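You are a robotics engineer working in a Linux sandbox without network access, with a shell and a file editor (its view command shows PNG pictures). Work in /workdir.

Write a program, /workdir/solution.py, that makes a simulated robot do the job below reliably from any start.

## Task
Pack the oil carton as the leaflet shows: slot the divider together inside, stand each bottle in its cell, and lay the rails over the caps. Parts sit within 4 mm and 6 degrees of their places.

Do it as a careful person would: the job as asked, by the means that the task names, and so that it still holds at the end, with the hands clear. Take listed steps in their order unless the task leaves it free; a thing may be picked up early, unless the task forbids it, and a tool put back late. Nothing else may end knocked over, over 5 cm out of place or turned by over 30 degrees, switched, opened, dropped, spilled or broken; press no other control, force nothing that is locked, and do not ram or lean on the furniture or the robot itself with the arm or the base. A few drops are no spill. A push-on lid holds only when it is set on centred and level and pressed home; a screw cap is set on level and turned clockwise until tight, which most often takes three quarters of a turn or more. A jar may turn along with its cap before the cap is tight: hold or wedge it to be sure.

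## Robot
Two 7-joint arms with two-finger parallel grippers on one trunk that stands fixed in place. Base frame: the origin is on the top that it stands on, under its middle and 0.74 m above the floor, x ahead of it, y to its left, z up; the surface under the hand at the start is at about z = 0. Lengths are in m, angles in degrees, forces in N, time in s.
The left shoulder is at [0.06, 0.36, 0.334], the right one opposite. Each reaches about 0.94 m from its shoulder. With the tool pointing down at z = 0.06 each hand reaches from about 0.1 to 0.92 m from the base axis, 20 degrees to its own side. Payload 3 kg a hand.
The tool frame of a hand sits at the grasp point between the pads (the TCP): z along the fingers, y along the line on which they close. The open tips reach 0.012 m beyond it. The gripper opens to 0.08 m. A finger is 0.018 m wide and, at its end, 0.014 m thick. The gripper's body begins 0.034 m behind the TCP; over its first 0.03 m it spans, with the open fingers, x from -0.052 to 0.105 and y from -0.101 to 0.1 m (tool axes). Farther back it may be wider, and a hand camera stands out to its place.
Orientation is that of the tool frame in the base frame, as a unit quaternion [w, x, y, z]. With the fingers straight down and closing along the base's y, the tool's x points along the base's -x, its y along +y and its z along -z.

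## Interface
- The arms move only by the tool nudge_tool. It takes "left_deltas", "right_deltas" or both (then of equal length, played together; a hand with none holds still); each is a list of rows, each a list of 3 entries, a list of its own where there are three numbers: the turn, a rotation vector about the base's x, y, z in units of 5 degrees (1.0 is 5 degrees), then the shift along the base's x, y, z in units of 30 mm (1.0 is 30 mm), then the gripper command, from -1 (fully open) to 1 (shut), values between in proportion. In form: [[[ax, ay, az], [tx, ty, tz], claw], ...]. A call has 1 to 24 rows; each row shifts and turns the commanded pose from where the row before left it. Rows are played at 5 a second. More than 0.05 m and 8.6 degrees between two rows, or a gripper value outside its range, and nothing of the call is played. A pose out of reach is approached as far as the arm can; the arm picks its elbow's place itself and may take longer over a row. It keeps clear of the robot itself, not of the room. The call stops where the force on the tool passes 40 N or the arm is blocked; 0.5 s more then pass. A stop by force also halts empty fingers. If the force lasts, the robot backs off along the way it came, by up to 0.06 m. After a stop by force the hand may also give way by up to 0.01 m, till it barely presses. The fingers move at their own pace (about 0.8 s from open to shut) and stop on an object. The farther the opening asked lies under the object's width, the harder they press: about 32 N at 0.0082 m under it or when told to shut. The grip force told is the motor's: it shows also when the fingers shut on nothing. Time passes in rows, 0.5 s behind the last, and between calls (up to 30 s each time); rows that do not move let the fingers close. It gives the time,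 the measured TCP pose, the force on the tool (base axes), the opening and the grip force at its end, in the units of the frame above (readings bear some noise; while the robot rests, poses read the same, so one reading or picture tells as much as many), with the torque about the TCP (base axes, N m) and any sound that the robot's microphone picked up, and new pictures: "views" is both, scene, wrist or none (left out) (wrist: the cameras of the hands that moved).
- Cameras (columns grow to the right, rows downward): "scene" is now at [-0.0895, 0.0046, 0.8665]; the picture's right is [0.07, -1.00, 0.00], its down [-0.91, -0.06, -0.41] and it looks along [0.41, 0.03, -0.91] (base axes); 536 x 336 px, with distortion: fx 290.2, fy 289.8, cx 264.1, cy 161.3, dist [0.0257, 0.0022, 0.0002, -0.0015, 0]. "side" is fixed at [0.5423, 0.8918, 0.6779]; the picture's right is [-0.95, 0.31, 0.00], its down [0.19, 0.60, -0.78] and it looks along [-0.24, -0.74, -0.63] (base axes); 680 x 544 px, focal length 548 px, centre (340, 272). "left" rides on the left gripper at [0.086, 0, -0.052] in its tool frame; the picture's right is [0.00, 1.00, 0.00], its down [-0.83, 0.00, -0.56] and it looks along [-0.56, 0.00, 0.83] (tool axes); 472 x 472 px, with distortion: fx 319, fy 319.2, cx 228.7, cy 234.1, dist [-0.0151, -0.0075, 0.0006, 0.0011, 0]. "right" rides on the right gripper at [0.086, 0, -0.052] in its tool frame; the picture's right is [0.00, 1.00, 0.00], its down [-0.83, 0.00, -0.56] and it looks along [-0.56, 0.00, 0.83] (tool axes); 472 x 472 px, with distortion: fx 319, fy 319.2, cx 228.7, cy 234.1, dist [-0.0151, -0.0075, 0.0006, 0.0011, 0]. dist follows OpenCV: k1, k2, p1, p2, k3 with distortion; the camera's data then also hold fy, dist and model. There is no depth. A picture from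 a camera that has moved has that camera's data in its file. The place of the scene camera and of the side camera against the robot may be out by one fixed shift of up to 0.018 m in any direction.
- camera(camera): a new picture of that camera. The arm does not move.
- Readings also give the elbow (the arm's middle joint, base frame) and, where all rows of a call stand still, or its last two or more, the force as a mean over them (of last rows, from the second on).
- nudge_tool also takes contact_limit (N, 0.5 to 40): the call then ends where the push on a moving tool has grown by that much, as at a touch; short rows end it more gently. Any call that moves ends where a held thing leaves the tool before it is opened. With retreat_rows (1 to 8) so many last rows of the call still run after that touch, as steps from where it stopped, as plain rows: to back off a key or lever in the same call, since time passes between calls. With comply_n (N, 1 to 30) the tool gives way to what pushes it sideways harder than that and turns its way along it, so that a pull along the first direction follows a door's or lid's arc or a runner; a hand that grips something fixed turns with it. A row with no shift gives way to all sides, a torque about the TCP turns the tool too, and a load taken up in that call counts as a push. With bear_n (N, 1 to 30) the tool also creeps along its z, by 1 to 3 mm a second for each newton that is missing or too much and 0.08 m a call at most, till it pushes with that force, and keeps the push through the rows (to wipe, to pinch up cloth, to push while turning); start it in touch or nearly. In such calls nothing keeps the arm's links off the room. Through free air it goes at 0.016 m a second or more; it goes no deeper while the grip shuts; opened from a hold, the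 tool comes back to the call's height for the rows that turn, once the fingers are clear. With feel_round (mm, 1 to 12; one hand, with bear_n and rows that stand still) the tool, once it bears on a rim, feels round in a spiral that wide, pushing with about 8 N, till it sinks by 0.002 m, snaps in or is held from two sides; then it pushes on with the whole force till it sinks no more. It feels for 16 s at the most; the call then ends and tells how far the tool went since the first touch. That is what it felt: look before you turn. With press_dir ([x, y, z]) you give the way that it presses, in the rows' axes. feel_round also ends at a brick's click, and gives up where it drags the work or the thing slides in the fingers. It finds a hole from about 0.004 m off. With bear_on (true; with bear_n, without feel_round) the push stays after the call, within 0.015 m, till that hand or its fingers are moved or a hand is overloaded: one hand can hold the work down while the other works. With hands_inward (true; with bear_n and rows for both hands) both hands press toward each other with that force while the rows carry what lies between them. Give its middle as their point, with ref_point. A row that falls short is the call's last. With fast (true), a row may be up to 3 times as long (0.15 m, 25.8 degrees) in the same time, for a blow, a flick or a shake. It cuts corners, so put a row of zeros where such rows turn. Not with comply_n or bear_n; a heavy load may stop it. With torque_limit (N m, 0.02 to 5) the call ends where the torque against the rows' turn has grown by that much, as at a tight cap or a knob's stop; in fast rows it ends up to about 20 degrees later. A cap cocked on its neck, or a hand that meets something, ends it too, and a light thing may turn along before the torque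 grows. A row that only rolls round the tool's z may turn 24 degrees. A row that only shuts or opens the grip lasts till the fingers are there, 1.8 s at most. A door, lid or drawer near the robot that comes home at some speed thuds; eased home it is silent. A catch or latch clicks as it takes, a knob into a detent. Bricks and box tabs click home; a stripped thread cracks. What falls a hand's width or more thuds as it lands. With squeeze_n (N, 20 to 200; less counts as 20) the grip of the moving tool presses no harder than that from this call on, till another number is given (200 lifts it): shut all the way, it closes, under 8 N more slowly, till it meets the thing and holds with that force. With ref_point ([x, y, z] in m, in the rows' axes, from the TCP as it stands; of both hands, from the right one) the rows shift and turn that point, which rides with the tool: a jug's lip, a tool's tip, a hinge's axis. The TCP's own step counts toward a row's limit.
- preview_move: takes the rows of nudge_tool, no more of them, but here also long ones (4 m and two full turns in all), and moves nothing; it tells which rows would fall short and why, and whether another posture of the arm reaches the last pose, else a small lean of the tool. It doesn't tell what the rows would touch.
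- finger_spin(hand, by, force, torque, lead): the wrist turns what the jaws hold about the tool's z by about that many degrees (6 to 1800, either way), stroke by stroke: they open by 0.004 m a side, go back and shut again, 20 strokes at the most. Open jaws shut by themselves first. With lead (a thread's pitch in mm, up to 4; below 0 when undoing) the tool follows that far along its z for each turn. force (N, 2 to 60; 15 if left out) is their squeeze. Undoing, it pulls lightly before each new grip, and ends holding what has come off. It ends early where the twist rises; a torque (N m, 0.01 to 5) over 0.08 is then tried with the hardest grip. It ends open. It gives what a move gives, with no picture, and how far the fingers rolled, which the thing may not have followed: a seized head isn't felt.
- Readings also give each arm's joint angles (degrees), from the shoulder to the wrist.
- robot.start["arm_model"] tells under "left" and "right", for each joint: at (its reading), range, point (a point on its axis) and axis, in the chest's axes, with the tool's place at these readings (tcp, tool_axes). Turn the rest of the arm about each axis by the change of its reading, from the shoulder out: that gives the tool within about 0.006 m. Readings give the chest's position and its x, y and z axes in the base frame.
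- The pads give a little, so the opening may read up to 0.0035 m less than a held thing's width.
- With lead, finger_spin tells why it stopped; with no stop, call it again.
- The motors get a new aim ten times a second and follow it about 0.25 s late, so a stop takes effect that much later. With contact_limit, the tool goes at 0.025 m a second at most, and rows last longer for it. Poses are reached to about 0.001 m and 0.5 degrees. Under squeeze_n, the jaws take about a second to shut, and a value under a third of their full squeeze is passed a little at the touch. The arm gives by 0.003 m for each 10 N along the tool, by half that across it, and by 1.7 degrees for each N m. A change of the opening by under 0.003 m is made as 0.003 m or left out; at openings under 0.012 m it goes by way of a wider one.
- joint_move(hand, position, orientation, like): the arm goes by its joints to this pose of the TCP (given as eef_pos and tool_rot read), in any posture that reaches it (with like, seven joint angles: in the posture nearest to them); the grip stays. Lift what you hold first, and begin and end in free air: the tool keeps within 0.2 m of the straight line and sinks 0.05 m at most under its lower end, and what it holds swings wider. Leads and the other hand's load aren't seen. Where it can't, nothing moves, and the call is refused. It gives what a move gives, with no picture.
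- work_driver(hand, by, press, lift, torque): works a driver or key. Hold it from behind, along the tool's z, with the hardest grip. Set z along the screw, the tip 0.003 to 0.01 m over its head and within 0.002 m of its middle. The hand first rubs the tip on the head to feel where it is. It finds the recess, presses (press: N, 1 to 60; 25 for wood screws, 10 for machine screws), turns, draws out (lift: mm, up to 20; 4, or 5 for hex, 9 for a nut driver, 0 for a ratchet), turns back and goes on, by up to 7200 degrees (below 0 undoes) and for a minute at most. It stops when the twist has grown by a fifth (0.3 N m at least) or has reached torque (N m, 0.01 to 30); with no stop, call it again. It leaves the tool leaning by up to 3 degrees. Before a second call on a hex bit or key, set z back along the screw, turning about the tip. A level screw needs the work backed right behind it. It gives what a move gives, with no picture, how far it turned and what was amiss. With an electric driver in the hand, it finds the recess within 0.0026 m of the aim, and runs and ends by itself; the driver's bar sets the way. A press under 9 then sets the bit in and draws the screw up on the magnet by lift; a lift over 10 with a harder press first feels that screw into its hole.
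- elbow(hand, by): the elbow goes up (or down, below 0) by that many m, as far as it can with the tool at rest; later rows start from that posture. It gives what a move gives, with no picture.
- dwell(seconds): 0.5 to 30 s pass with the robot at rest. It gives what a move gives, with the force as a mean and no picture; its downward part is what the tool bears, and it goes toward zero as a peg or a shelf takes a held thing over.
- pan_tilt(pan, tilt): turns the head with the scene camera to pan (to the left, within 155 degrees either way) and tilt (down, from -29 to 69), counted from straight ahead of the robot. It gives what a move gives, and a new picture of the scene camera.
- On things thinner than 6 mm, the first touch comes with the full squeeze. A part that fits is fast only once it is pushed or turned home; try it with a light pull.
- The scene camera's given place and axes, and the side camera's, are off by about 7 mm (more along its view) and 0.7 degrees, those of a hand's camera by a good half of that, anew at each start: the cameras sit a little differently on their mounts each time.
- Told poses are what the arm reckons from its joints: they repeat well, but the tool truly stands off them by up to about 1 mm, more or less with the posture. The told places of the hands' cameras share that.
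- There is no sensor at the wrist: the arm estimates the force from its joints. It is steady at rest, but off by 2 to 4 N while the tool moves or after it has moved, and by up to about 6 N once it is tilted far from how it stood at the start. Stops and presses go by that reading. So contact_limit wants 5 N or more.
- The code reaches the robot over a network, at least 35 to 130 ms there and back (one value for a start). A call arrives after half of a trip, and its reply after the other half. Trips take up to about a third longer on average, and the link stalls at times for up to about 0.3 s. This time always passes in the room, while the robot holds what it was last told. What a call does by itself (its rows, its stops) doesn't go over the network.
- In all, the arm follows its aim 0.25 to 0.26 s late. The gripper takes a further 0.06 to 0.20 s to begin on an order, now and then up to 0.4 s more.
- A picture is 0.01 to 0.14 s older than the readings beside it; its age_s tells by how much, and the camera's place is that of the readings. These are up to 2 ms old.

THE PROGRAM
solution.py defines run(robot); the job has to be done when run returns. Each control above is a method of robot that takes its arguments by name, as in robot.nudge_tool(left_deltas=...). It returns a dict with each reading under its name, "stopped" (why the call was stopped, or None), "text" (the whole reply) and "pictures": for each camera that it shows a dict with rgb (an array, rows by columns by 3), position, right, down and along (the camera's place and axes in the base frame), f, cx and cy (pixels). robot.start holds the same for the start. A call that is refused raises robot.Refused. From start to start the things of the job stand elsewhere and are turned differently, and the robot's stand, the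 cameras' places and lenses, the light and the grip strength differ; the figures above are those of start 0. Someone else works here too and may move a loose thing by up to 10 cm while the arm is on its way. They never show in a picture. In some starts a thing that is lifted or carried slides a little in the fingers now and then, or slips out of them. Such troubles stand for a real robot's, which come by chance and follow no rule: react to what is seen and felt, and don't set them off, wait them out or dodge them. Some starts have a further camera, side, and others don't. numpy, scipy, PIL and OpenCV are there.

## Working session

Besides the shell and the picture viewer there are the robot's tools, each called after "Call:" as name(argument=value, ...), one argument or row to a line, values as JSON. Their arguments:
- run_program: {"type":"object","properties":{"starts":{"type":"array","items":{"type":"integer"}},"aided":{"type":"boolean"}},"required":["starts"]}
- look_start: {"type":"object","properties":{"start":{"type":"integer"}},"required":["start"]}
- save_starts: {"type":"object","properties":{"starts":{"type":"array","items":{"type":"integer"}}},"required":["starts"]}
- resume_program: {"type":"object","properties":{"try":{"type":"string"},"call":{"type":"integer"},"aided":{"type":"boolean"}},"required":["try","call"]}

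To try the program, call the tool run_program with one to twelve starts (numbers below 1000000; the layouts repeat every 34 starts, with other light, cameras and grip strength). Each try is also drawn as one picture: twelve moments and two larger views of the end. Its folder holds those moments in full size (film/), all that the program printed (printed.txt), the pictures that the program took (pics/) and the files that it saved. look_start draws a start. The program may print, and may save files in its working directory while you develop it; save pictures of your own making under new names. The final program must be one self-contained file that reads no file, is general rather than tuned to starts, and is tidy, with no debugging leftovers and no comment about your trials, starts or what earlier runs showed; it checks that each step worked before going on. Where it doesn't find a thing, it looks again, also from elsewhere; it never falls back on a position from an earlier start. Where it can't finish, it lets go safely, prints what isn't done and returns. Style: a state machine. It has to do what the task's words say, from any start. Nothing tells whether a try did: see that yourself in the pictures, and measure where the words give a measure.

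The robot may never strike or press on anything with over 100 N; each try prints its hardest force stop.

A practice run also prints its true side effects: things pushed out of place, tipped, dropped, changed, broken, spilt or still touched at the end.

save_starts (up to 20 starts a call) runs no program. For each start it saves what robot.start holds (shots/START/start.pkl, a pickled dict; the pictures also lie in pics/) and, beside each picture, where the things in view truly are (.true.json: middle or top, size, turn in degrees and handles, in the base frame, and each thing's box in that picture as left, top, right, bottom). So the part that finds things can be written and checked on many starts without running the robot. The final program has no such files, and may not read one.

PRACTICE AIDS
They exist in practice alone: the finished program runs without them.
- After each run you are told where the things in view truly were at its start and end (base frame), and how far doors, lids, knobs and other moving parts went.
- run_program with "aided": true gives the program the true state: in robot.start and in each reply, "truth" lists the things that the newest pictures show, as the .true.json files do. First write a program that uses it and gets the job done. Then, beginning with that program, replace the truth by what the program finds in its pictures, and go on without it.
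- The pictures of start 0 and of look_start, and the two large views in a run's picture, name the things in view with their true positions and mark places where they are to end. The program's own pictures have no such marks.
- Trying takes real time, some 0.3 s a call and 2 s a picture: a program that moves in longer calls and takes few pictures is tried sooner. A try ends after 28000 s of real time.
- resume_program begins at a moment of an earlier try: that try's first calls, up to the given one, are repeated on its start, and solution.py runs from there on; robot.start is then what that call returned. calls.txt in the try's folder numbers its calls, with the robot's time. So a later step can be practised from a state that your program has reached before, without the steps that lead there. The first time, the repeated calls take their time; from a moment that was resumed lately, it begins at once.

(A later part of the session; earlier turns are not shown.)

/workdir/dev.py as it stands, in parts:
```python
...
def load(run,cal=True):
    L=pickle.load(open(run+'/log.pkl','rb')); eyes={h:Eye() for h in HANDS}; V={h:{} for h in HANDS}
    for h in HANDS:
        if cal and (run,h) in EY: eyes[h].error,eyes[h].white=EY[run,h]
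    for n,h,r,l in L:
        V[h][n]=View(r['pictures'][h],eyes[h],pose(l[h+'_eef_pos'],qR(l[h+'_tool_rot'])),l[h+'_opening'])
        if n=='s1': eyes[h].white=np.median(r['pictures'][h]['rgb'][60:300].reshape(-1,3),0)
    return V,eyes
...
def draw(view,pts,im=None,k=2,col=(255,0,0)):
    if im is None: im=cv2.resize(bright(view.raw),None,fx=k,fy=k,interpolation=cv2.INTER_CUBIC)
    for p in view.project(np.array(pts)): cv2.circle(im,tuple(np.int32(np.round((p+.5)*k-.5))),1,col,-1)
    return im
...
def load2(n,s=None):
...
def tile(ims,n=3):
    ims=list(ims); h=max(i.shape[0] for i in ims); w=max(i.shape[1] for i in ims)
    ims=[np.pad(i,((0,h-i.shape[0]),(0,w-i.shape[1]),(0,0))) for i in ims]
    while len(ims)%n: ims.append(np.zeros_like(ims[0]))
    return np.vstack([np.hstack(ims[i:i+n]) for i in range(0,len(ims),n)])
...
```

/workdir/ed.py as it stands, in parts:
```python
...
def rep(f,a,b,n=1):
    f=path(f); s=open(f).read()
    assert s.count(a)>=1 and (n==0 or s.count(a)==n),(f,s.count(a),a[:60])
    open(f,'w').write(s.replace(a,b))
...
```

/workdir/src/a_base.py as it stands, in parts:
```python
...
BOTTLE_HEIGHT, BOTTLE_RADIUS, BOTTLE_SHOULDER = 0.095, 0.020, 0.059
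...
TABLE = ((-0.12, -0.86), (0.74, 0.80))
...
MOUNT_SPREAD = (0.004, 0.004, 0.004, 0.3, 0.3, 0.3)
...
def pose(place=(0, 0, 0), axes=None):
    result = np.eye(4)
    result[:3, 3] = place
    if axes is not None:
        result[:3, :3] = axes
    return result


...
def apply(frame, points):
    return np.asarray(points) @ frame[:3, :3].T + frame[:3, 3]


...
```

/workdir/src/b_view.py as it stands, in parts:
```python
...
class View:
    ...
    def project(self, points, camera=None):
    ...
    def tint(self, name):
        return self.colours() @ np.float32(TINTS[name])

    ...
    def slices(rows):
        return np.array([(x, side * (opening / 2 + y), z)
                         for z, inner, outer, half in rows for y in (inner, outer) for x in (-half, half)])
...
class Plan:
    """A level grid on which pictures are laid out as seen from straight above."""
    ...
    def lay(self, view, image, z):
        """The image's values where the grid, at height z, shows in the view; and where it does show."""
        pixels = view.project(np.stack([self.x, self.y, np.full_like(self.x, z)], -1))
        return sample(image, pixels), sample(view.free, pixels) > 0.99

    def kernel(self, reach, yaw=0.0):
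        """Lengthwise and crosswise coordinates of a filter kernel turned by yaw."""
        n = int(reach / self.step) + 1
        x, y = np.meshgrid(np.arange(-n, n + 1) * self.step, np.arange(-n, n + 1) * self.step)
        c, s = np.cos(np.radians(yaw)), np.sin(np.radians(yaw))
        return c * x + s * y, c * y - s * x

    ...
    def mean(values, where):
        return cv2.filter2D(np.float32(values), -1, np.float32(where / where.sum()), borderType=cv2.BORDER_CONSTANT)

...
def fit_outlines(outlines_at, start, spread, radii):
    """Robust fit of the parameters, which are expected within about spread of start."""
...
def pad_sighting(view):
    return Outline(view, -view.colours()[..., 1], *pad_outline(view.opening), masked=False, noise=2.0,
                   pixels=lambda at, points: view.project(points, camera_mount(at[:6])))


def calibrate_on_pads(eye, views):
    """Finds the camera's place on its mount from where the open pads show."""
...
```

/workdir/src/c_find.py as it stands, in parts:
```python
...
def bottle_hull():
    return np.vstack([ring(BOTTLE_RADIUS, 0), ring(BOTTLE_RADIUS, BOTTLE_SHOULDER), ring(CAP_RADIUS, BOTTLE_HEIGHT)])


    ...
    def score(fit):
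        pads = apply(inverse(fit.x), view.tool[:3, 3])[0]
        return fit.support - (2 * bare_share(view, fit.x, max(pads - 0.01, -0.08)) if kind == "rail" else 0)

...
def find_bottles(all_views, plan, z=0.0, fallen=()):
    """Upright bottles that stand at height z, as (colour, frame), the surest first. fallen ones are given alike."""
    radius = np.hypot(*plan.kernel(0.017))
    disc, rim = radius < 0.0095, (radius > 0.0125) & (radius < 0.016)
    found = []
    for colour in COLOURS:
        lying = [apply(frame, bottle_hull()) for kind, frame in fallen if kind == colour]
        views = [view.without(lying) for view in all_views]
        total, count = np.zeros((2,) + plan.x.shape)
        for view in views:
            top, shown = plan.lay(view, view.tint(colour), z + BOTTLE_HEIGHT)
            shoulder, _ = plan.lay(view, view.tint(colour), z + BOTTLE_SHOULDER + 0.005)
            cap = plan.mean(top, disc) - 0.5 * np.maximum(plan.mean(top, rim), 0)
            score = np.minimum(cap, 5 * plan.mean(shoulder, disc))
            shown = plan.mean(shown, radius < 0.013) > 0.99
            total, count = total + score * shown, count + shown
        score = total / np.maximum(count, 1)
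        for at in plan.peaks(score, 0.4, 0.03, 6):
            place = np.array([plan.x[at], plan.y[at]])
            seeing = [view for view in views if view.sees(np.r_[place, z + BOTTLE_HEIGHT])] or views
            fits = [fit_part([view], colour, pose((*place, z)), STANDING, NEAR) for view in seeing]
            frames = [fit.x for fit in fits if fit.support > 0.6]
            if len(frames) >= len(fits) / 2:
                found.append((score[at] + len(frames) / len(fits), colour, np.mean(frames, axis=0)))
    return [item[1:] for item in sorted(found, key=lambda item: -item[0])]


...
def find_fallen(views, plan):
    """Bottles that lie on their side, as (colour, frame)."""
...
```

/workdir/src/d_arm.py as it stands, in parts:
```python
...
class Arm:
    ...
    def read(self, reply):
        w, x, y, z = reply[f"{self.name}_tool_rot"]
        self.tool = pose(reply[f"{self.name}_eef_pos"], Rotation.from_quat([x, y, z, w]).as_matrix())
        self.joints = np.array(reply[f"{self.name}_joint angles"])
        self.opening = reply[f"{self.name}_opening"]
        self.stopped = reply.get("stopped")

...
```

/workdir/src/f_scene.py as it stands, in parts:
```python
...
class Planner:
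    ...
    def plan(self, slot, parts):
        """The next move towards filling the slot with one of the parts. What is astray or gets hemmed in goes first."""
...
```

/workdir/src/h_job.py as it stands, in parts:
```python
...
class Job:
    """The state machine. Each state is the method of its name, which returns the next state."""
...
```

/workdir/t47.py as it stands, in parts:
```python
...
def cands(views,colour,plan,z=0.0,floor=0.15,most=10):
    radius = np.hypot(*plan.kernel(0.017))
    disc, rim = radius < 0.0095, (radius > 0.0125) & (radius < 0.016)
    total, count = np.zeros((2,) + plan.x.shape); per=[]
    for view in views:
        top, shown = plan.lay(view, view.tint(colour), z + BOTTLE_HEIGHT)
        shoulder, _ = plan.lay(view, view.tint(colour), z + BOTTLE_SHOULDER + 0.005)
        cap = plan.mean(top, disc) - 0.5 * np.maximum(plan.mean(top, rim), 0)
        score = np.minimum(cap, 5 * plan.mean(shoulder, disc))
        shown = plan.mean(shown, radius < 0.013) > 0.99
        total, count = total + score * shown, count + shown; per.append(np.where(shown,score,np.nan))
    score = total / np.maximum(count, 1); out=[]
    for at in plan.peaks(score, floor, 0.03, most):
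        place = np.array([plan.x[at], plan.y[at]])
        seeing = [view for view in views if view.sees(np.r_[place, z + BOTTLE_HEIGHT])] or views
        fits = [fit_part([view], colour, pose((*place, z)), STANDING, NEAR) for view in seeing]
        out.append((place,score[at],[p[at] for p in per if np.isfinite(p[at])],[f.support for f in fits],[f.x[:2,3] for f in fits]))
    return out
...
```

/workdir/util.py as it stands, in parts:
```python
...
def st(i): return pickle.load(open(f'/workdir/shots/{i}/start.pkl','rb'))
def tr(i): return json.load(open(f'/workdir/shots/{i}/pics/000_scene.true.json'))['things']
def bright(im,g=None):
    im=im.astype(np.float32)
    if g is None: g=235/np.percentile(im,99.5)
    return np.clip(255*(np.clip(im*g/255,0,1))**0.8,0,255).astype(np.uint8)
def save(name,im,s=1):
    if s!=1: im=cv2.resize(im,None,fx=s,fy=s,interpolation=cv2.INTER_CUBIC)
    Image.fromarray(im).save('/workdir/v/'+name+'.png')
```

```bash
cd /workdir && export OMP_NUM_THREADS=1 && sed -n 1,135p src/b_view.py; sed -n 130,176p src/c_find.py
```

```text
# ---------------------------------------------------------------- pictures

@dataclass
class Eye:
    """What has been learnt about one wrist camera."""
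    error: np.ndarray = field(default_factory=lambda: np.zeros(6))
    white: np.ndarray = field(default_factory=lambda: np.full(3, 64.0))


class View:
    """A wrist camera's picture together with the pose of the tool that carried it."""

    def __init__(self, picture, eye, tool, opening):
        self.raw = picture["rgb"]
        self.focal = np.array([picture["f"], picture.get("fy", picture["f"])])
        self.centre = np.array([picture["cx"], picture["cy"]])
        self.distortion = picture.get("dist", (0, 0, 0, 0, 0))
        self.eye, self.tool, self.opening = eye, tool, opening

    @cached_property
    def free(self):
        """1 at the pixels that neither the fingers nor the picture's border take up."""
        mask = np.zeros(self.raw.shape[:2], np.float32)
        mask[2:-2, 2:-2] = 1
        for side in (-1, 1):
            for part in finger_hulls(self.opening, side):
                self.hide(apply(self.tool, part), mask)
        return mask

    @property
    def camera(self):
        return self.tool @ camera_mount(self.eye.error)

    def project(self, points, camera=None):
        local = apply(inverse(self.camera if camera is None else camera), points)
        depth = np.maximum(local[..., 2], 1e-3)
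        x, y = np.clip(local[..., 0] / depth, -1.6, 1.6), np.clip(local[..., 1] / depth, -1.6, 1.6)
        k1, k2, p1, p2 = self.distortion[:4]
        r = x * x + y * y
        scale = 1 + r * (k1 + r * k2)
        bent = np.stack([x * scale + 2 * p1 * x * y + p2 * (r + 2 * x * x),
                         y * scale + 2 * p2 * x * y + p1 * (r + 2 * y * y)], -1)
        return bent * self.focal + self.centre

    def hide(self, points, mask=None):
        """Marks the pixels behind a convex body as not to be used."""
        mask = self.free if mask is None else mask
        hull = cv2.convexHull(np.round(self.project(points)).astype(np.int32))
        cv2.fillConvexPoly(mask, hull, 0)
        cv2.polylines(mask, [hull], True, 0, 7)

    def without(self, hulls):
        """The same view with the convex bodies hidden."""
        view = copy.copy(self)
        view.free = self.free.copy()
        for hull in hulls:
            view.hide(hull)
        return view

    def colours(self, blur=0.0):
        rgb = (self.raw / self.eye.white).astype(np.float32)
        return cv2.GaussianBlur(rgb, (0, 0), blur) if blur else rgb

    @cached_property
    def log_light(self):
        return np.log(self.colours(0.7).mean(-1) + 0.1)

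    @cached_property
    def not_blue(self):
        """Falls from card to the table, and is flat within the card and on brighter things."""
        return -np.clip(self.colours()[..., 2], 0.35, 0.85)

    @cached_property
    def not_table(self):
        return self.tint("card") + np.minimum(self.not_blue, -0.45)

    @cached_property
    def whiteness(self):
        return self.colours().min(-1)

    def tint(self, name):
        return self.colours() @ np.float32(TINTS[name])

    def brown(self):
        """1 where the picture has the hue of brown card, however dark."""
        r, _, b = np.moveaxis(self.colours(1.0), -1, 0)
        return np.clip(((r - b) / (r + b + 0.05) - 0.08) / 0.12, 0, 1)

    def solid(self):
        """1 where the picture shows brown card or something much darker than the table."""
        return np.maximum(self.brown(), np.clip((0.75 - self.colours(1.0).mean(-1)) / 0.25, 0, 1))

    def sees(self, points):
        return sample(self.free, self.project(points)) > 0.99


def sample(image, pixels):
    """Bilinear values of an image at pixel positions of any shape; 0 outside."""
    flat = np.float32(pixels).reshape(-1, 2)
    padded = np.zeros((len(flat) // 1024 + 1, 1024, 2), np.float32)
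    padded.reshape(-1, 2)[:len(flat)] = flat
    values = cv2.remap(image, padded, None, cv2.INTER_LINEAR)
    return values.reshape((-1,) + image.shape[2:])[:len(flat)].reshape(pixels.shape[:-1] + image.shape[2:])


def finger_hulls(opening, side):
    """Corners, in the tool frame, of the pad and the shank of one finger."""
    def slices(rows):
        return np.array([(x, side * (opening / 2 + y), z)
                         for z, inner, outer, half in rows for y in (inner, outer) for x in (-half, half)])
    return (slices([(0.0105, -0.001, 0.010, 0.0095), (-0.007, -0.001, 0.010, 0.0095)]),
            slices([(-0.005, 0.004, 0.011, 0.0095), (-0.022, 0.011, 0.024, 0.012), (-0.034, 0.011, 0.025, 0.013)]))


class Plan:
    """A level grid on which pictures are laid out as seen from straight above."""

    def __init__(self, low, high, step):
        self.low, self.step = np.array(low[:2], float), step
        self.x, self.y = np.meshgrid(np.arange(low[0], high[0], step), np.arange(low[1], high[1], step))

    @classmethod
    def around(cls, centre, reach, step):
        return cls(np.array(centre[:2]) - reach, np.array(centre[:2]) + reach, step)

    def lay(self, view, image, z):
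        """The image's values where the grid, at height z, shows in the view; and where it does show."""
        pixels = view.project(np.stack([self.x, self.y, np.full_like(self.x, z)], -1))
        return sample(image, pixels), sample(view.free, pixels) > 0.99

    def kernel(self, reach, yaw=0.0):
        """Lengthwise and crosswise coordinates of a filter kernel turned by yaw."""
        n = int(reach / self.step) + 1
    spread = STANDING if is_upright(frame) else LYING
    fit = max((fit_part([view], colour, frame, spread, radii) for radii in (NEAR, FAR)), key=lambda fit: fit.support)
    return fit.x, fit.support


def bare_share(view, frame, end=0.093):
    """The share of the top of a rail at the frame, as far along it as end, that does not show even card."""
    points = apply(frame, lattice(np.linspace(-0.093, end, 32), (-0.008, 0.008), (RAIL[2],)))
    tints = sample(view.tint("card"), view.project(points))[view.sees(points)]
    return np.mean(np.abs(tints - np.median(tints)) > 0.5 * np.median(tints)) if len(tints) > 12 else 1


def fit_rail(view, frame, spread):
    """Frame and score of a rail that lies near the given frame or some way off along it."""
    def scored(along, radii):
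        fit = fit_part([view], "rail", frame @ pose((along, 0, 0)), spread, radii)
        return fit.x, fit.support - 3 * bare_share(view, fit.x) - 0.1 * (along != 0)

    found = [scored(0, NEAR), scored(0, FAR)]
    if max(score for _, score in found) < 0.9:
        found += [scored(side * along, FAR) for along in np.arange(0.008, 0.09, 0.008) for side in (-1, 1)]
    return max(found, key=lambda item: item[1])


def fit_held(view, kind, in_hand, spread, search=False):
    """Frame in the tool and score of a held bottle or rail. With search, it may have slid and turned far."""
    def fit_from(frame, radii=(10, 5, 3, 2)):
        return fit_part([view], kind, frame, spread, radii, held=True)

    def score(fit):
        pads = apply(inverse(fit.x), view.tool[:3, 3])[0]
        return fit.support - (2 * bare_share(view, fit.x, max(pads - 0.01, -0.08)) if kind == "rail" else 0)

    fits = [fit_from(view.tool @ in_hand, radii) for radii in ((3, 2, 2), FAR)]
    if search and max(map(score, fits)) < 0.85:
        fits += [fit_from(view.tool @ pose((0, 0, depth), turn([0, pitch, 0])) @ in_hand)
                 for depth, pitch in lattice((0, 0.006), range(-30, 31, 6))]
    near = len(fits)
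    if search and kind == "rail" and max(map(score, fits)) < 0.85:
        in_line = max(fits, key=lambda fit: fit.support).x
        fits += [fit_from(in_line @ pose((along, 0, 0))) for along in np.arange(-0.015, 0.09, 0.003)]
    merits = [score(fit) * min(1, fit.seen.mean() / max(fits[0].seen.mean(), 0.1)) - 0.06 * (i > 0) - 0.08 * (i >= near)
              for i, fit in enumerate(fits)]
    best = fits[np.argmax(merits)]
    return inverse(view.tool) @ best.x, score(best)
```

```bash
cd /workdir && export OMP_NUM_THREADS=1 && cat > t48.py <<'E'
from t47 import *
V,D=load2(33,275); views=[V[i] for i in range(6)]
for o in cands(views,'orange',Plan(*TABLE,0.002))[:2]: print('  ',o[0],round(o[1],2),np.array(o[2]),np.array(o[3]),np.array(o[4])*1000)
ims=[draw(v,apply(pose((0.393,-0.263,0)),bottle_hull()),k=1) for v in views]
save(tile(ims),'a')
E
python t48.py; ls runs/033_start275/pics | head -20
```

```text
   [ 0.15 -0.23] 0.78 [0.81 0.65 0.83 0.82] [0.98 1.   1.   1.  ] [[ 155.09 -229.37]
 [ 154.96 -228.81]
 [ 154.13 -228.66]
 [ 154.71 -228.14]]
   [ 0.39 -0.26] 0.74 [0.74 0.75] [1.   1.   0.61] [[ 393.41 -260.98]
 [ 392.73 -261.21]
 [ 392.76 -261.42]]
000_left.json
000_left.png
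000_right.json
000_right.png
000_scene.json
000_scene.png
000_side.json
000_side.png
006_right.json
006_right.png
008_right.json
008_right.png
011_right.json
011_right.png
015_left.json
015_left.png
017_left.json
017_left.png
019_left.json
019_left.pngTraceback (most recent call last):
  File "/workdir/t48.py", line 5, in <module>
    save(tile(ims),'a')
    ~~~~^^^^^^^^^^^^^^^
  File "/workdir/util.py", line 11, in save
    Image.fromarray(im).save('/workdir/v/'+name+'.png')
    ~~~~~~~~~~~~~~~^^^^
    arr = obj.__array_interface__
          ^^^^^^^^^^^^^^^^^^^^^^^
AttributeError: 'str' object has no attribute '__array_interface__'
```

```bash
cd /workdir && export OMP_NUM_THREADS=1 && sed -n 135,175p src/b_view.py; cat > t48.py <<'E'
from t47 import *
V,D=load2(33,275); views=[V[i] for i in range(6)]
ims=[draw(v,apply(pose((0.393,-0.263,0)),bottle_hull()),k=1) for v in views]
save('a',tile(ims))
final={id(v.eye):v.eye.error.copy() for v in views}
views=[V[i] for i in range(6)]
for v in views: v.eye.error=np.zeros(6)
for g in (views[:3],views[3:]): calibrate_on_pads(g[0].eye,g)
for v in views: v.free
for v in views: v.eye.error=final[id(v.eye)]
for o in cands(views,'orange',Plan(*TABLE,0.002))[:7]: print('  ',o[0],round(o[1],2),np.array(o[2]),np.array(o[3]))
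print([(c,fr[:2,3].round(3)) for c,fr in find_bottles(views,Plan(*TABLE,0.002)) if c=='orange'])
E
python t48.py
```

```text
        n = int(reach / self.step) + 1
        x, y = np.meshgrid(np.arange(-n, n + 1) * self.step, np.arange(-n, n + 1) * self.step)
        c, s = np.cos(np.radians(yaw)), np.sin(np.radians(yaw))
        return c * x + s * y, c * y - s * x

    @staticmethod
    def mean(values, where):
        return cv2.filter2D(np.float32(values), -1, np.float32(where / where.sum()), borderType=cv2.BORDER_CONSTANT)

    def peaks(self, score, floor, apart, most):
        """Grid indices of the highest scores over floor that lie well apart."""
        score, found = score.copy(), []
        while len(found) < most:
            at = np.unravel_index(score.argmax(), score.shape)
            if score[at] < floor:
                break
            found.append(at)
            score[np.hypot(self.x - self.x[at], self.y - self.y[at]) < apart] = -np.inf
        return found


# ---------------------------------------------------------------- fitting outlines to edges

@dataclass
class Outline:
    """Points on a model's edges, running anticlockwise as the camera sees them.

    pixels(x, points) projects them for the parameters x. The image is higher inside than outside.
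    """
    view: View
    image: np.ndarray
    points: np.ndarray
    tangents: np.ndarray
    pixels: callable
    least_step: float = 0.04
    masked: bool = True
    noise: float = 1.0
    tolerance: float = 1.0


@dataclass
   [ 0.15 -0.23] 0.78 [0.81 0.65 0.83 0.82] [0.98 1.   1.   1.  ]
   [ 0.39 -0.26] 0.74 [0.74 0.75] [1.   1.   0.61]
   [ 0.08 -0.06] 0.72 [0.71 0.74] [0.92 0.98]
   [ 0.2 -0.4] 0.61 [0.61 0.61] [1. 1.]
   [0.41 0.42] 0.27 [0.28 0.26] [0.5 0.4]
   [ 0.55 -0.06] 0.26 [0.27 0.25] [0.56 0.46 0.56]
   [0.37 0.42] 0.25 [0.27 0.24] [0.29 0.25]
[('orange', array([ 0.15, -0.23])), ('orange', array([ 0.39, -0.26])), ('orange', array([ 0.08, -0.06])), ('orange', array([ 0.2, -0.4]))]
```

View /workdir/v/a.png

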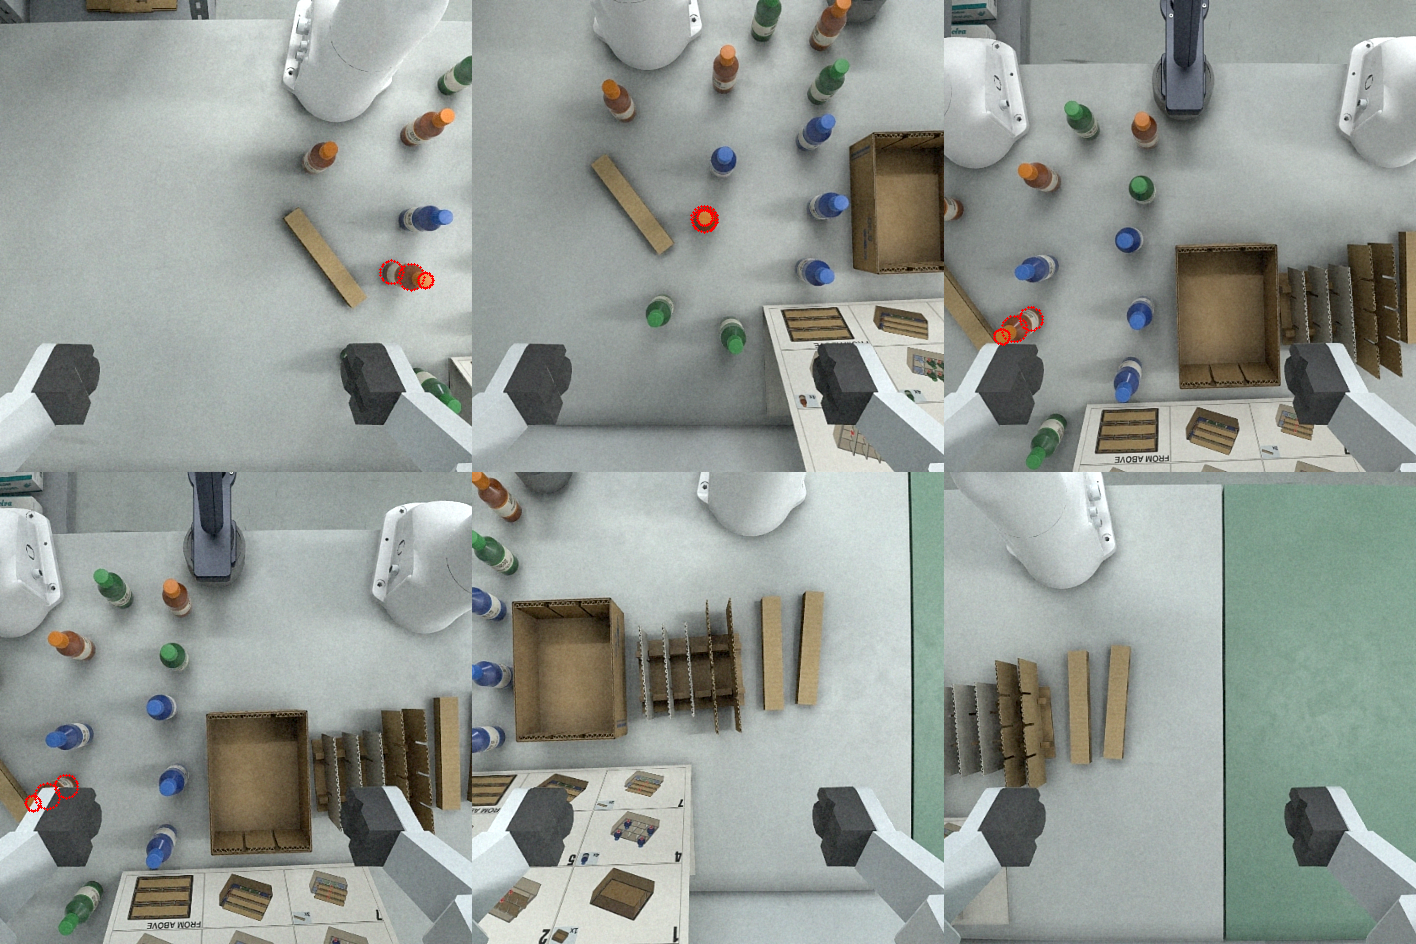

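```bash
cd /workdir && cat src_034/h_job.py | sed -n '/def locate(self)/,/def locate_rack/p'; sed -n 90,128p runs/033_start275/out.txt | cut -c1-170 | grep -v fallen
```

```text
    def locate(self):
        """Finds the loose parts in the survey's pictures."""
        scene, views = self.scene, self.overview
        known = [scene.carton_hull()] + scene.packed_hulls()
        fallen = find_fallen(views, Plan(*TABLE, 0.004))
        bottles = fallen + find_bottles(views, Plan(*TABLE, 0.002), fallen=fallen)
        parts = [Part(colour, frame) for colour, frame in bottles if not scene.in_carton(frame)]
        parts += [Part("rail", frame) for frame in find_rails(views, Plan(*TABLE, 0.003), known) if not scene.in_rack(frame)]
        for part, old in itertools.product(parts, scene.loose):
            if part.kind == old.kind and np.linalg.norm(part.frame[:3, 3] - old.frame[:3, 3]) < 0.02:
                part.failures, part.set_aside = old.failures, old.set_aside
        scene.loose = parts + [part for part in scene.loose if part.slot is not None]
        known += [part_hull(part.kind, part.frame) for part in parts]
        strip_is_astray = sum(not slot.filled for slot in scene.slots if slot.kind in STRIP_LENGTH) > len(scene.racked)
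        if scene.racked and not self.is_carrying() and not self.locate_rack(known) and not strip_is_astray:
            return State.SURVEY
        scene.loose += [Part(RACK_ORDER[i], rack_frame(scene.rack, i), i) for i in scene.racked]
        say('survey', scene.carton * MM, scene.rack * MM, scene.leaflet, scene.wall, ''.join(sorted(p.kind[0] for p in scene.loose)))  #D
        keep('scene', scene)  #D
        return State.CARRY if self.is_carrying() else State.CHOOSE

    def locate_rack(self, known):
#148 v44 -- SURVEY
#148 v44 route left 2 [ 39.8   5.7  14.2 129.4  -1.7  45.3 -35.1] [-39.5  -38.97 -10.67 141.1   -6.84  77.46 -26.35]
#163 v50 find_carton [0.37 0.07 1.51] 0.87
#163 v50 -- LOCATE
#163 v50 survey [368.77  68.92   1.51] [368.61 254.8    4.6 ] [0.53 0.05 1.94] 0.754 bbbbggggoooorrr
#163 v50 -- CHOOSE
#163 v50 plan blue left 5.1 PRESS hold 32 [393.51 -61.38] [ 40.  18.  10. 117.  -8.  60. -10.] [ 0.32 -0.1 ]
#166 v51 sight blue 0.76 [ 0.   -0.97 -0.35] [-0.23  0.    0.  ]
#168 v52 sight blue 0.64 [ 0.    0.24 -0.09] [ 0.16  0.   -0.  ]
#168 v52 -- DRAG
#170 v52 NOTE nudge_tool {'stopped': "stopped in row 10 (left hand): the force on the tool changed by as much as was asked; the commanded pose now lies on the row's line,
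#170 v52 sunk 3.1716
#173 v52 -- SURVEY
#173 v52 route left 2 [ 43.   16.8  14.8 120.4  -7.1  58.4  -2.2] [-39.5  -38.97 -10.67 141.1   -6.84  77.46 -26.35]
#188 v58 find_carton [0.37 0.07 1.59] 0.93
#188 v58 -- LOCATE
#188 v58 survey [368.6   69.08   1.59] [368.61 254.8    4.6 ] [0.53 0.05 1.94] 0.754 bbbbggggoooorrr
#188 v58 -- CHOOSE
#188 v58 plan blue right 16.8 ACROSS hold 17 [324.75 -95.64] [ 34.  -3.   9. 156.  35.  27. -15.] [ 0.45 -0.47]
```

Call:
save_starts(
  starts=[275],
)

```text
shots/275: start.pkl, pics/000_scene.true.json, pics/000_right.true.json, pics/000_left.true.json, pics/000_side.true.json
```

```bash
cd /workdir && cat util.py; sed -n 1,60p src/g_crew.py; head -30 runs/033_start275/calls.txt | cut -c1-120
```

```text
import pickle, json, numpy as np, cv2
from PIL import Image
def st(i): return pickle.load(open(f'/workdir/shots/{i}/start.pkl','rb'))
def tr(i): return json.load(open(f'/workdir/shots/{i}/pics/000_scene.true.json'))['things']
def bright(im,g=None):
    im=im.astype(np.float32)
    if g is None: g=235/np.percentile(im,99.5)
    return np.clip(255*(np.clip(im*g/255,0,1))**0.8,0,255).astype(np.uint8)
def save(name,im,s=1):
    if s!=1: im=cv2.resize(im,None,fx=s,fy=s,interpolation=cv2.INTER_CUBIC)
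    Image.fromarray(im).save('/workdir/v/'+name+'.png')


# ---------------------------------------------------------------- moving about

class Crew:
    """Moves the arms about the scene, one at a time, and takes pictures with them."""

    def __init__(self, arms, scene):
        self.arms, self.scene = arms, scene

    def other(self, arm):
        return self.arms[arm is self.arms[0]]

    def space(self, arm):
        other = self.other(arm)
        held = [] if other.load is None else part_blocks(other.load.part.kind, other.tool @ other.load.in_hand)
        return Space(arm, other.chain, other.joints, self.scene.blocks() + held)

    @staticmethod
    def carried(arm):
        points = hand_points(arm.opening)
        return points if arm.load is None else np.vstack([points, arm.load.points()])

    def travel(self, arm, joints):
        """Moves an arm to a posture by a clear way; tells whether it got there."""
        if np.abs(joints - arm.joints).max() < 1:
            return True
        way = self.space(arm).route(arm.joints, joints, self.carried(arm))
        if way is None or len(way) > 1: say('route', arm.name, None if way is None else len(way), arm.joints, joints)  #D
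        if way is None:
            arm.barred.append(joints)
        for posture in way or ():
            start = arm.joints
            arrived = arm.swing(posture)
            if arm.stopped and not arm.lost_load():
                arm.bumps.append(arm.joints)
                arm.swing(start)
            if not arrived or arm.lost_load():
                return False
        return way is not None

    def park(self, arm):
        if np.abs(arm.joints - arm.parked).max() > 15 and not self.travel(arm, arm.parked):
            arm.rise_to(0.36)
            self.travel(arm, arm.parked)

    def go(self, arm, joints):
        self.park(self.other(arm))
        return self.travel(arm, joints)

    def look_at(self, arm, target, distance, yaws, tilts=(34, 25, 15, 5)):
        """A picture of the target from the handiest of the given directions, or None."""
        self.park(self.other(arm))
        mount = camera_mount(arm.eye.error)
        ways = list(itertools.product(yaws, tilts))
        back = pose(-mount[:3, 3] - distance * mount[:3, 2])
        goals = np.array([tool_pose(target, yaw, tilt) @ back for yaw, tilt in ways])
        costs, joints = self.space(arm).rate((goals,), (self.carried(arm),))
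        costs += way_cost(arm.joints, joints) + [0.08 * abs(tilts[0] - tilt) for _, tilt in ways]
        for i in np.argsort(costs)[:4]:
1 1.4 s nudge_tool
2 2.9 s nudge_tool
3 5.7 s joint_move
4 7.5 s joint_move
5 7.6 s camera
6 10.0 s joint_move
7 10.2 s camera
8 12.6 s joint_move
9 12.7 s camera
10 15.9 s joint_move
11 19.0 s joint_move
12 19.1 s camera
13 20.7 s joint_move
14 20.9 s camera
15 22.5 s joint_move
16 22.7 s camera
17 27.2 s joint_move
18 29.3 s joint_move
19 31.8 s joint_move
20 32.0 s camera
21 34.7 s joint_move
22 36.6 s joint_move
23 39.9 s joint_move
24 40.1 s camera
25 41.9 s joint_move
26 42.0 s camera
27 49.8 s joint_move
28 49.9 s camera
29 53.4 s joint_move
30 53.5 s preview_move
```

```bash
cd /workdir && export OMP_NUM_THREADS=1 && cat > replay.py <<'E'
import sys, glob, pickle, numpy as np
from PIL import Image
from util import st
src, run, s, upto = sys.argv[1], sys.argv[2], int(sys.argv[3]), int(sys.argv[4])
code=''.join(open(f).read() for f in sorted(glob.glob(f'/workdir/{src}/*.py')))
code=code.replace("            if len(frames) >= len(fits) / 2:","            print(colour, place.round(3), round(score[at],2), [round(f.support,2) for f in fits], [f.x[:2,3].round(3) for f in fits])\n            if len(frames) >= len(fits) / 2:")
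exec(code)
np.set_printoptions(precision=3,suppress=True,linewidth=200)
MM=np.array([1000,1000,1])
def say(*a): print(*a)
def keep(*a): pass
def logged(arm,view): return view
D=pickle.load(open(f'runs/{run}_start{s}/dev.pkl','rb'))
files=sorted((f for f in glob.glob(f'runs/{run}_start{s}/pics/*.png') if '/000_' not in f and f.endswith(('left.png','right.png'))),key=lambda f:int(f.split('/')[-1].split('_')[0]))
class Done(BaseException): pass
class R:
    class Refused(Exception): pass
    start=st(s); i=0; v=0
    def __getattr__(self,name):
        def call(**k):
            n,nm,kk,reply=D['log'][R.i]; R.i+=1
            if n>upto: raise Done
            assert nm==name,(n,nm,name)
            reply=dict(reply,text='',pictures={})
            if D['views'][R.v]['call']==n:
                m=D['views'][R.v]; reply['pictures']={m['hand']:dict(m['pic'],rgb=np.array(Image.open(files[R.v]).convert('RGB')))}; R.v+=1
            return reply
        return call
job=Job(R())
try: job.run()
except Done: pass
E
python replay.py src_034 033 275 28 2>&1 | grep -v fallen | cut -c1-220
```

```text
Traceback (most recent call last):
  File "/workdir/replay.py", line 13, in <module>
    D=pickle.load(open(f'runs/{run}_start{s}/dev.pkl','rb'))
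                  ~~~~^^^^^^^^^^^^^^^^^^^^^^^^^^^^^^^^^^^^^
FileNotFoundError: [Errno 2] No such file or directory: 'runs/<function run at 0x7ff3e536e340>_start275/dev.pkl'
```

```bash
cd /workdir && export OMP_NUM_THREADS=1 && sed -i 's/^src, run, s, upto/SRC, RUN, S_, UPTO/; s/{src}/{SRC}/; s/{run}_start{s}/{RUN}_start{S_}/g; s/start=st(s)/start=st(S_)/; s/n>upto/n>UPTO/' replay.py && python replay.py src_034 033 275 28 2>&1 | grep -v fallen | cut -c1-220
```

```text
-- WAKE
-- SURVEY
find_carton [0.369 0.067 1.656] 0.9
leaflet [532.169  46.591   1.936] 0.98
-- CALIBRATE
route right 2 [-38.2 -39.2 -11.8 141.2  -7.4  77.4 -25.8] [ 32.405  21.41   11.215 103.513  18.925  81.556  36.615]
calib right 2 [3.125 3.124 1.215] [-0.094  0.066  0.126] [369.092  66.045   1.674] 0.9
route right 2 [ 31.2  21.5  12.5 103.3  18.6  81.6  36.8] [-39.253 -39.029 -10.912 141.121  -7.011  77.488 -26.224]
calib left 4 [-3.079  3.04  -4.107] [-0.115 -0.116  0.236] [370.292  65.975   1.52 ] 0.97
-- LOCATE
blue [ 0.372 -0.068] 0.83 [np.float64(0.77), np.float64(1.0), np.float64(1.0)] [array([ 0.372, -0.067]), array([ 0.372, -0.068]), array([ 0.372, -0.068])]
blue [ 0.476 -0.088] 0.82 [np.float64(0.79), np.float64(1.0), np.float64(1.0)] [array([ 0.477, -0.088]), array([ 0.477, -0.089]), array([ 0.478, -0.089])]
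blue [ 0.256 -0.086] 0.78 [np.float64(0.96), np.float64(1.0), np.float64(0.79)] [array([ 0.255, -0.086]), array([ 0.255, -0.088]), array([ 0.255, -0.088])]
blue [ 0.302 -0.232] 0.73 [np.float64(1.0), np.float64(0.62), np.float64(1.0), np.float64(1.0)] [array([ 0.302, -0.233]), array([ 0.301, -0.233]), array([ 0.301, -0.234]), array([ 0.301, -0.233])]
green [ 0.066 -0.16 ] 0.78 [np.float64(1.0), np.float64(0.98)] [array([ 0.065, -0.162]), array([ 0.065, -0.161])]
green [ 0.176 -0.066] 0.75 [np.float64(0.94), np.float64(0.98), np.float64(0.75)] [array([ 0.175, -0.065]), array([ 0.174, -0.066]), array([ 0.173, -0.067])]
green [ 0.576 -0.22 ] 0.74 [np.float64(0.92), np.float64(1.0), np.float64(1.0)] [array([ 0.578, -0.219]), array([ 0.578, -0.221]), array([ 0.577, -0.221])]
green [ 0.538 -0.334] 0.73 [np.float64(0.94)] [array([ 0.539, -0.335])]
orange [ 0.154 -0.228] 0.78 [np.float64(0.98), np.float64(1.0), np.float64(1.0), np.float64(1.0)] [array([ 0.155, -0.229]), array([ 0.155, -0.229]), array([ 0.154, -0.229]), array([ 0.155, -0.228])]
orange [ 0.082 -0.06 ] 0.72 [np.float64(0.92), np.float64(0.98)] [array([ 0.081, -0.061]), array([ 0.082, -0.06 ])]
orange [ 0.204 -0.4  ] 0.61 [np.float64(1.0), np.float64(1.0)] [array([ 0.204, -0.4  ]), array([ 0.204, -0.399])]
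rack [368.61  254.804   4.6  ] 0.8781819
survey [370.292  65.975   1.52 ] [368.61  254.804   4.6  ] [0.532 0.047 1.936] 0.7540000000000001 bbbbggggllooorrrsss
-- CHOOSE
plan long left 3.7 PROPER hold 1 [365.803 289.691] [  9. -17.   2. 161.   6.  51.  11.] slot
-- APPROACH
```

```bash
cd /workdir && export OMP_NUM_THREADS=1 && cat >> replay.py <<'E'
if len(sys.argv)>5: exec(open(sys.argv[5]).read())
E
cat > t48.py <<'E'
views=job.overview; plan=Plan(*TABLE,0.002); colour='orange'; z=0
radius = np.hypot(*plan.kernel(0.017))
disc, rim = radius < 0.0095, (radius > 0.0125) & (radius < 0.016)
at=np.unravel_index(np.hypot(plan.x-0.393,plan.y+0.261).argmin(),plan.x.shape)
for view in views:
    top, shown = plan.lay(view, view.tint(colour), z + BOTTLE_HEIGHT)
    shoulder, _ = plan.lay(view, view.tint(colour), z + BOTTLE_SHOULDER + 0.005)
    cap = plan.mean(top, disc) - 0.5 * np.maximum(plan.mean(top, rim), 0)
    score = np.minimum(cap, 5 * plan.mean(shoulder, disc))
    print('X',score[at],plan.mean(shown, radius < 0.013)[at], view.eye.error, view.eye.white)
print('X',find_fallen(views, Plan(*TABLE, 0.004)))
print('X',D['eyes'])
E
python replay.py src_034 033 275 28 t48.py 2>&1 | grep -E "^X|fallen" | cut -c1-320
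```

```text
fallen orange [280. 460. 180.] 0.55 2 0.25
fallen orange [380. 456.   0.] 0.54 2 0.25
fallen orange [ 328. -412.  216.] 0.5 2 0.24
fallen orange [288. 392. 180.] 0.46 3 0.24
fallen orange [388. 392.   0.] 0.45 3 0.23
fallen orange [ 404. -352.   36.] 0.45 3 0.25
fallen orange [724. 148.  84.] 0.42 1 0.19
fallen orange [ -60. -736.  276.] 0.4 0 None
X 0.7186693 1.0 [ 0.003  0.003  0.001 -0.094  0.066  0.126] [65. 67. 66.]
X 0.76147306 1.0 [ 0.003  0.003  0.001 -0.094  0.066  0.126] [65. 67. 66.]
X 0.8324104 0.17518248 [ 0.003  0.003  0.001 -0.094  0.066  0.126] [65. 67. 66.]
X -0.40253776 1.0 [-0.003  0.003 -0.004 -0.115 -0.116  0.236] [66. 69. 68.]
X 2.7019063e-18 1.2782875e-16 [-0.003  0.003 -0.004 -0.115 -0.116  0.236] [66. 69. 68.]
X 0.0 0.0 [-0.003  0.003 -0.004 -0.115 -0.116  0.236] [66. 69. 68.]
fallen orange [280. 460. 180.] 0.55 2 0.25
fallen orange [380. 456.   0.] 0.54 2 0.25
fallen orange [ 328. -412.  216.] 0.5 2 0.24
fallen orange [288. 392. 180.] 0.46 3 0.24
fallen orange [388. 392.   0.] 0.45 3 0.23
fallen orange [ 404. -352.   36.] 0.45 3 0.25
fallen orange [724. 148.  84.] 0.42 1 0.19
fallen orange [ -60. -736.  276.] 0.4 0 None
X []
X {'left': (array([-0.003,  0.003, -0.004, -0.115, -0.116,  0.236]), array([66., 69., 68.])), 'right': (array([ 0.003,  0.003,  0.001, -0.094,  0.066,  0.126]), array([65., 67., 66.]))}
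```

```bash
cd /workdir && export OMP_NUM_THREADS=1 && cat > t48.py <<'E'
from util import bright,save
v=job.overview[3]
a=bright(v.raw).copy(); a[...,0]=np.where(v.free>0,a[...,0],255)
w=copy.copy(v); del w.__dict__['free']
b=bright(v.raw).copy(); b[...,0]=np.where(w.free>0,b[...,0],255)
for im in (a,b): cv2.circle(im,tuple(np.int32(v.project(np.array([0.393,-0.261,BOTTLE_HEIGHT])))),6,(0,255,0),1)
save('a',np.hstack([a[250:],b[250:]]),1.6)
E
python replay.py src_034 033 275 28 t48.py 2>&1 | grep -E "^X|Error" | cut -c1-320; sed -n 280,316p src/b_view.py; sed -n 60,75p src/g_crew.py; grep -n "def snap\|def picture\|View(" -A6 src/d_arm.py
```

```text
def pad_sighting(view):
    return Outline(view, -view.colours()[..., 1], *pad_outline(view.opening), masked=False, noise=2.0,
                   pixels=lambda at, points: view.project(points, camera_mount(at[:6])))


def calibrate_on_pads(eye, views):
    """Finds the camera's place on its mount from where the open pads show."""
    shifts = np.array(list(itertools.product(np.arange(-0.016, 0.017, 0.001), repeat=3)))
    score = np.zeros(len(shifts))
    drawn = camera_mount(np.zeros(6))
    for view in views:
        points, tangents = (part[::3] for part in pad_outline(view.opening))
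        along = unit(view.project(points + 1e-4 * tangents, drawn) - view.project(points, drawn))
        outward = 3.5 * np.stack([-along[:, 1], along[:, 0]], -1)
        pixels = view.project(points - shifts[:, None], drawn)
        light = np.log(view.colours(1.5)[..., 1] + 0.1)
        score += np.clip(sample(light, pixels + outward) - sample(light, pixels - outward), -0.3, 0.5).mean(1)
    start = np.r_[shifts[score.argmax()], 0, 0, 0]
    eye.error = fit_outlines(lambda x: [pad_sighting(v) for v in views], start, MOUNT_SPREAD, (6, 3, 2)).x


def calibrate_on_carton(eye, views, spot):
    """Fits the camera's mount to its pads and to the carton as seen from several poses."""
    def carton(x, i):
        def pixels(at, points):
            camera = shifted(views[i].tool @ camera_mount(at[:6]), at[9 + 3 * i:12 + 3 * i])
            return views[i].project(apply(spot_pose(at[6:9]), points), camera)
        return carton_outline(views[i], x[6:9], pixels)

    start = np.r_[eye.error, fit_carton(views, spot, (12, 8, 5)).x, np.zeros(3 * len(views))]
    spread = MOUNT_SPREAD + (0.02, 0.02, 5) + (0.0003,) * 3 * len(views)
    fit = fit_outlines(lambda x: [o for i, v in enumerate(views) for o in [pad_sighting(v), *carton(x, i)]],
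                       start, spread, (8, 5, 3, 2, 2))
    eye.error = fit.x[:6]
    return fit
        for i in np.argsort(costs)[:4]:
            if np.isfinite(costs[i]) and self.travel(arm, joints[i]):
                return arm.look().without(arm.load_hulls())
        return None

    def look_with(self, arms, target, *way):
        """A picture of the target by one of the arms, by choice the one on its side; or None."""
        views = (self.look_at(arm, target, *way) for arm in sorted(arms, key=lambda arm: -arm.side * target[1]))
        return next((view for view in views if view is not None), None)


# ---------------------------------------------------------------- measuring parts close by

@dataclass
class Load:
    """A held part, its frame in the tool, and the picture and the frame from when it was gripped."""
183:        return View(picture, self.eye, self.tool, self.opening)
```

View /workdir/v/a.png

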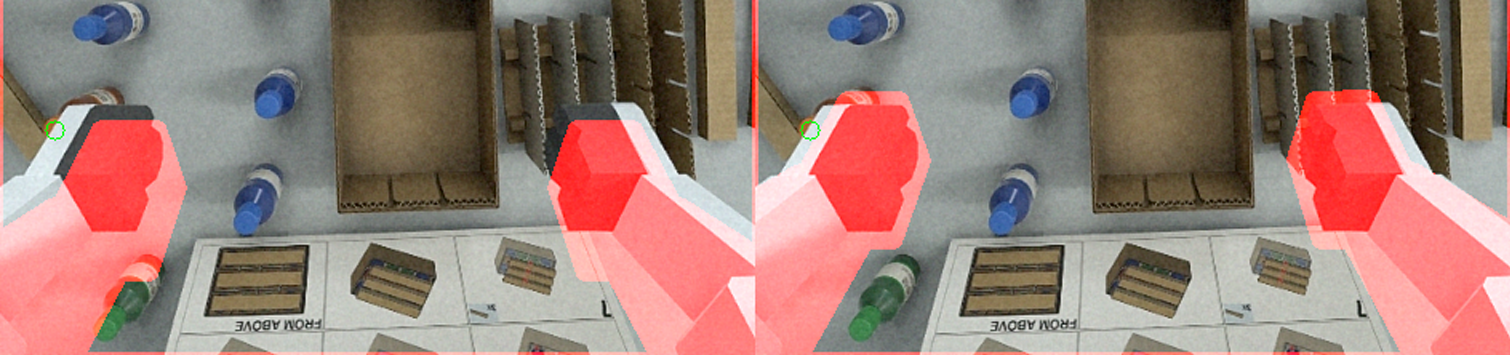

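```bash
cd /workdir && export OMP_NUM_THREADS=1 && grep -n "finger_hulls" src/*.py; cat p.py | head -5; cat ed.py; cat > p.py <<'E'
from ed import *
rep('b_view','''    eye.error = fit_outlines(lambda x: [pad_sighting(v) for v in views], start, MOUNT_SPREAD, (6, 3, 2)).x
''','''    eye.error = fit_outlines(lambda x: [pad_sighting(v) for v in views], start, MOUNT_SPREAD, (6, 3, 2)).x
    for view in views:
        del view.free
''')
rep('b_view','''    """Finds the camera's place on its mount from where the open pads show."""''','''    """Finds the camera's place on its mount from where the open pads show, and has the views' masks made anew."""''')
rep('b_view','''slices([(0.0105, -0.001, 0.010, 0.0095), (-0.007, -0.001, 0.010, 0.0095)]),
            slices([(-0.005, 0.004, 0.011, 0.0095),''','''slices([(0.0105, -0.001, 0.012, 0.0095), (-0.007, -0.001, 0.012, 0.0095)]),
            slices([(-0.005, 0.004, 0.013, 0.0095),''')
rep('c_find','''            total, count = total + score * shown, count + shown''','''            total, count = total + np.maximum(score, 0) * shown, count + shown''')
rep('c_find','''            if len(frames) >= len(fits) / 2:''','''            if frames and (len(frames) >= len(fits) / 2 or score[at] > 0.6):''')
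E

```

```text
src/b_view.py:28:            for part in finger_hulls(self.opening, side):
src/b_view.py:108:def finger_hulls(opening, side):
src/e_plan.py:47:                      *(hull for side in (-1, 1) for hull in finger_hulls(opening, side))])
from ed import *
F='c_find.py'
rep(F,'''"""Fit of the spot of the leaflet's foot: roughly by its three by three brown drawings, then by its outline."""''',
'''"""The spot of the leaflet's foot and its score: roughly by its nine brown drawings, then by its outline."""''')
rep(F,'''    edges = segments(list(zip(corners, np.roll(corners, -1, 0))), 0.012, 0.01)
import os
def path(f): return next(p for p in ('/workdir/src/'+f,'/workdir/'+f) if os.path.exists(p))
def rep(f,a,b,n=1):
    f=path(f); s=open(f).read()
    assert s.count(a)>=1 and (n==0 or s.count(a)==n),(f,s.count(a),a[:60])
    open(f,'w').write(s.replace(a,b))
def between(f,a,b,new):
    f=path(f); s=open(f).read(); i=s.index(a); j=s.index(b,i+1) if b else len(s)
    open(f,'w').write(s[:i]+new+s[j:])
```

```bash
cd /workdir && export OMP_NUM_THREADS=1 && cat > p.py <<'E'
from ed import *
rep('b_view.py','''    eye.error = fit_outlines(lambda x: [pad_sighting(v) for v in views], start, MOUNT_SPREAD, (6, 3, 2)).x
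''','''    eye.error = fit_outlines(lambda x: [pad_sighting(v) for v in views], start, MOUNT_SPREAD, (6, 3, 2)).x
    for view in views:
        del view.free
''')
rep('b_view.py','''    """Finds the camera's place on its mount from where the open pads show."""''','''    """Finds the camera's place on its mount from where the open pads show, and has the views' masks made anew."""''')
rep('c_find.py','''            total, count = total + score * shown, count + shown''','''            total, count = total + np.maximum(score, 0) * shown, count + shown''')
rep('c_find.py','''            if len(frames) >= len(fits) / 2:''','''            if frames and (len(frames) >= len(fits) / 2 or score[at] > 0.6):''')
E
python p.py; python replay.py src 033 275 28 2>&1 | grep -v fallen | cut -c1-120 | tail -22
cat > t49.py <<'E'
from dev import *
import sys
runs=[r for n in (19,20,22,33,34) for r in sorted(glob.glob('/workdir/runs/%03d_start*'%n))]
for r in runs[int(sys.argv[1])::2]:
    n,s=int(r.split('/')[-1][:3]),int(r.split('start')[-1])
    try: V,D=load2(n,s)
    except Exception as e: print(n,s,e); continue
    views=[V[i] for i in range(6)]
    b=find_bottles(views,Plan(*TABLE,0.002))
    T=[(t['name'].split()[0],np.array(t['centre'][:2])) for t in tr(s%34) if 'bottle' in t['name']]
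    errs=[min([np.linalg.norm(f[:2,3]-p) for c,f in b if c==k]+[9])*1000 for k,p in T]
    print(n,s,''.join(sorted(c[0] for c,_ in b)),round(max(errs),1),flush=True)
E
(python t49.py 0 > s0.txt 2>&1 & python t49.py 1 > s1.txt 2>&1; wait); cat s0.txt s1.txt | awk '{print $3}' | sort | uniq -c; cat s0.txt s1.txt | sort -k4 -n | tail -5
```

```text
-- WAKE
-- SURVEY
find_carton [0.369 0.067 1.635] 0.89
leaflet [532.155  46.738   1.958] 0.96
-- CALIBRATE
route right 2 [-38.2 -39.2 -11.8 141.2  -7.4  77.4 -25.8] [ 32.403  21.41   11.214 103.513  18.924  81.557  36.613]
calib right 1 [3.1   3.035 1.202] [-0.122  0.074  0.098] [369.078  66.133   1.694] 0.93
route right 2 [ 31.2  21.5  12.5 103.3  18.6  81.6  36.8] [-39.253 -39.029 -10.912 141.121  -7.011  77.488 -26.224]
calib left 4 [-3.079  3.04  -4.107] [-0.115 -0.116  0.236] [370.292  65.975   1.52 ] 0.97
-- LOCATE
rack [368.65  254.507   4.6  ] 0.8770023
survey [370.292  65.975   1.52 ] [368.65  254.507   4.6  ] [0.532 0.047 1.958] 0.7540000000000001 bbbbgggglloooorrrsss
-- CHOOSE
plan long left 3.7 PROPER hold 1 [365.843 289.395] [  9. -17.   2. 161.   6.  51.  11.] slot
-- APPROACH
     60 bbbbggggoooo
19 184 bbbbggggoooo 2.7
20 214 bbbbggggoooo 2.7
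33 273 bbbbggggoooo 3.0
33 281 bbbbggggoooo 3.4
33 276 bbbbggggoooo 3.7
```

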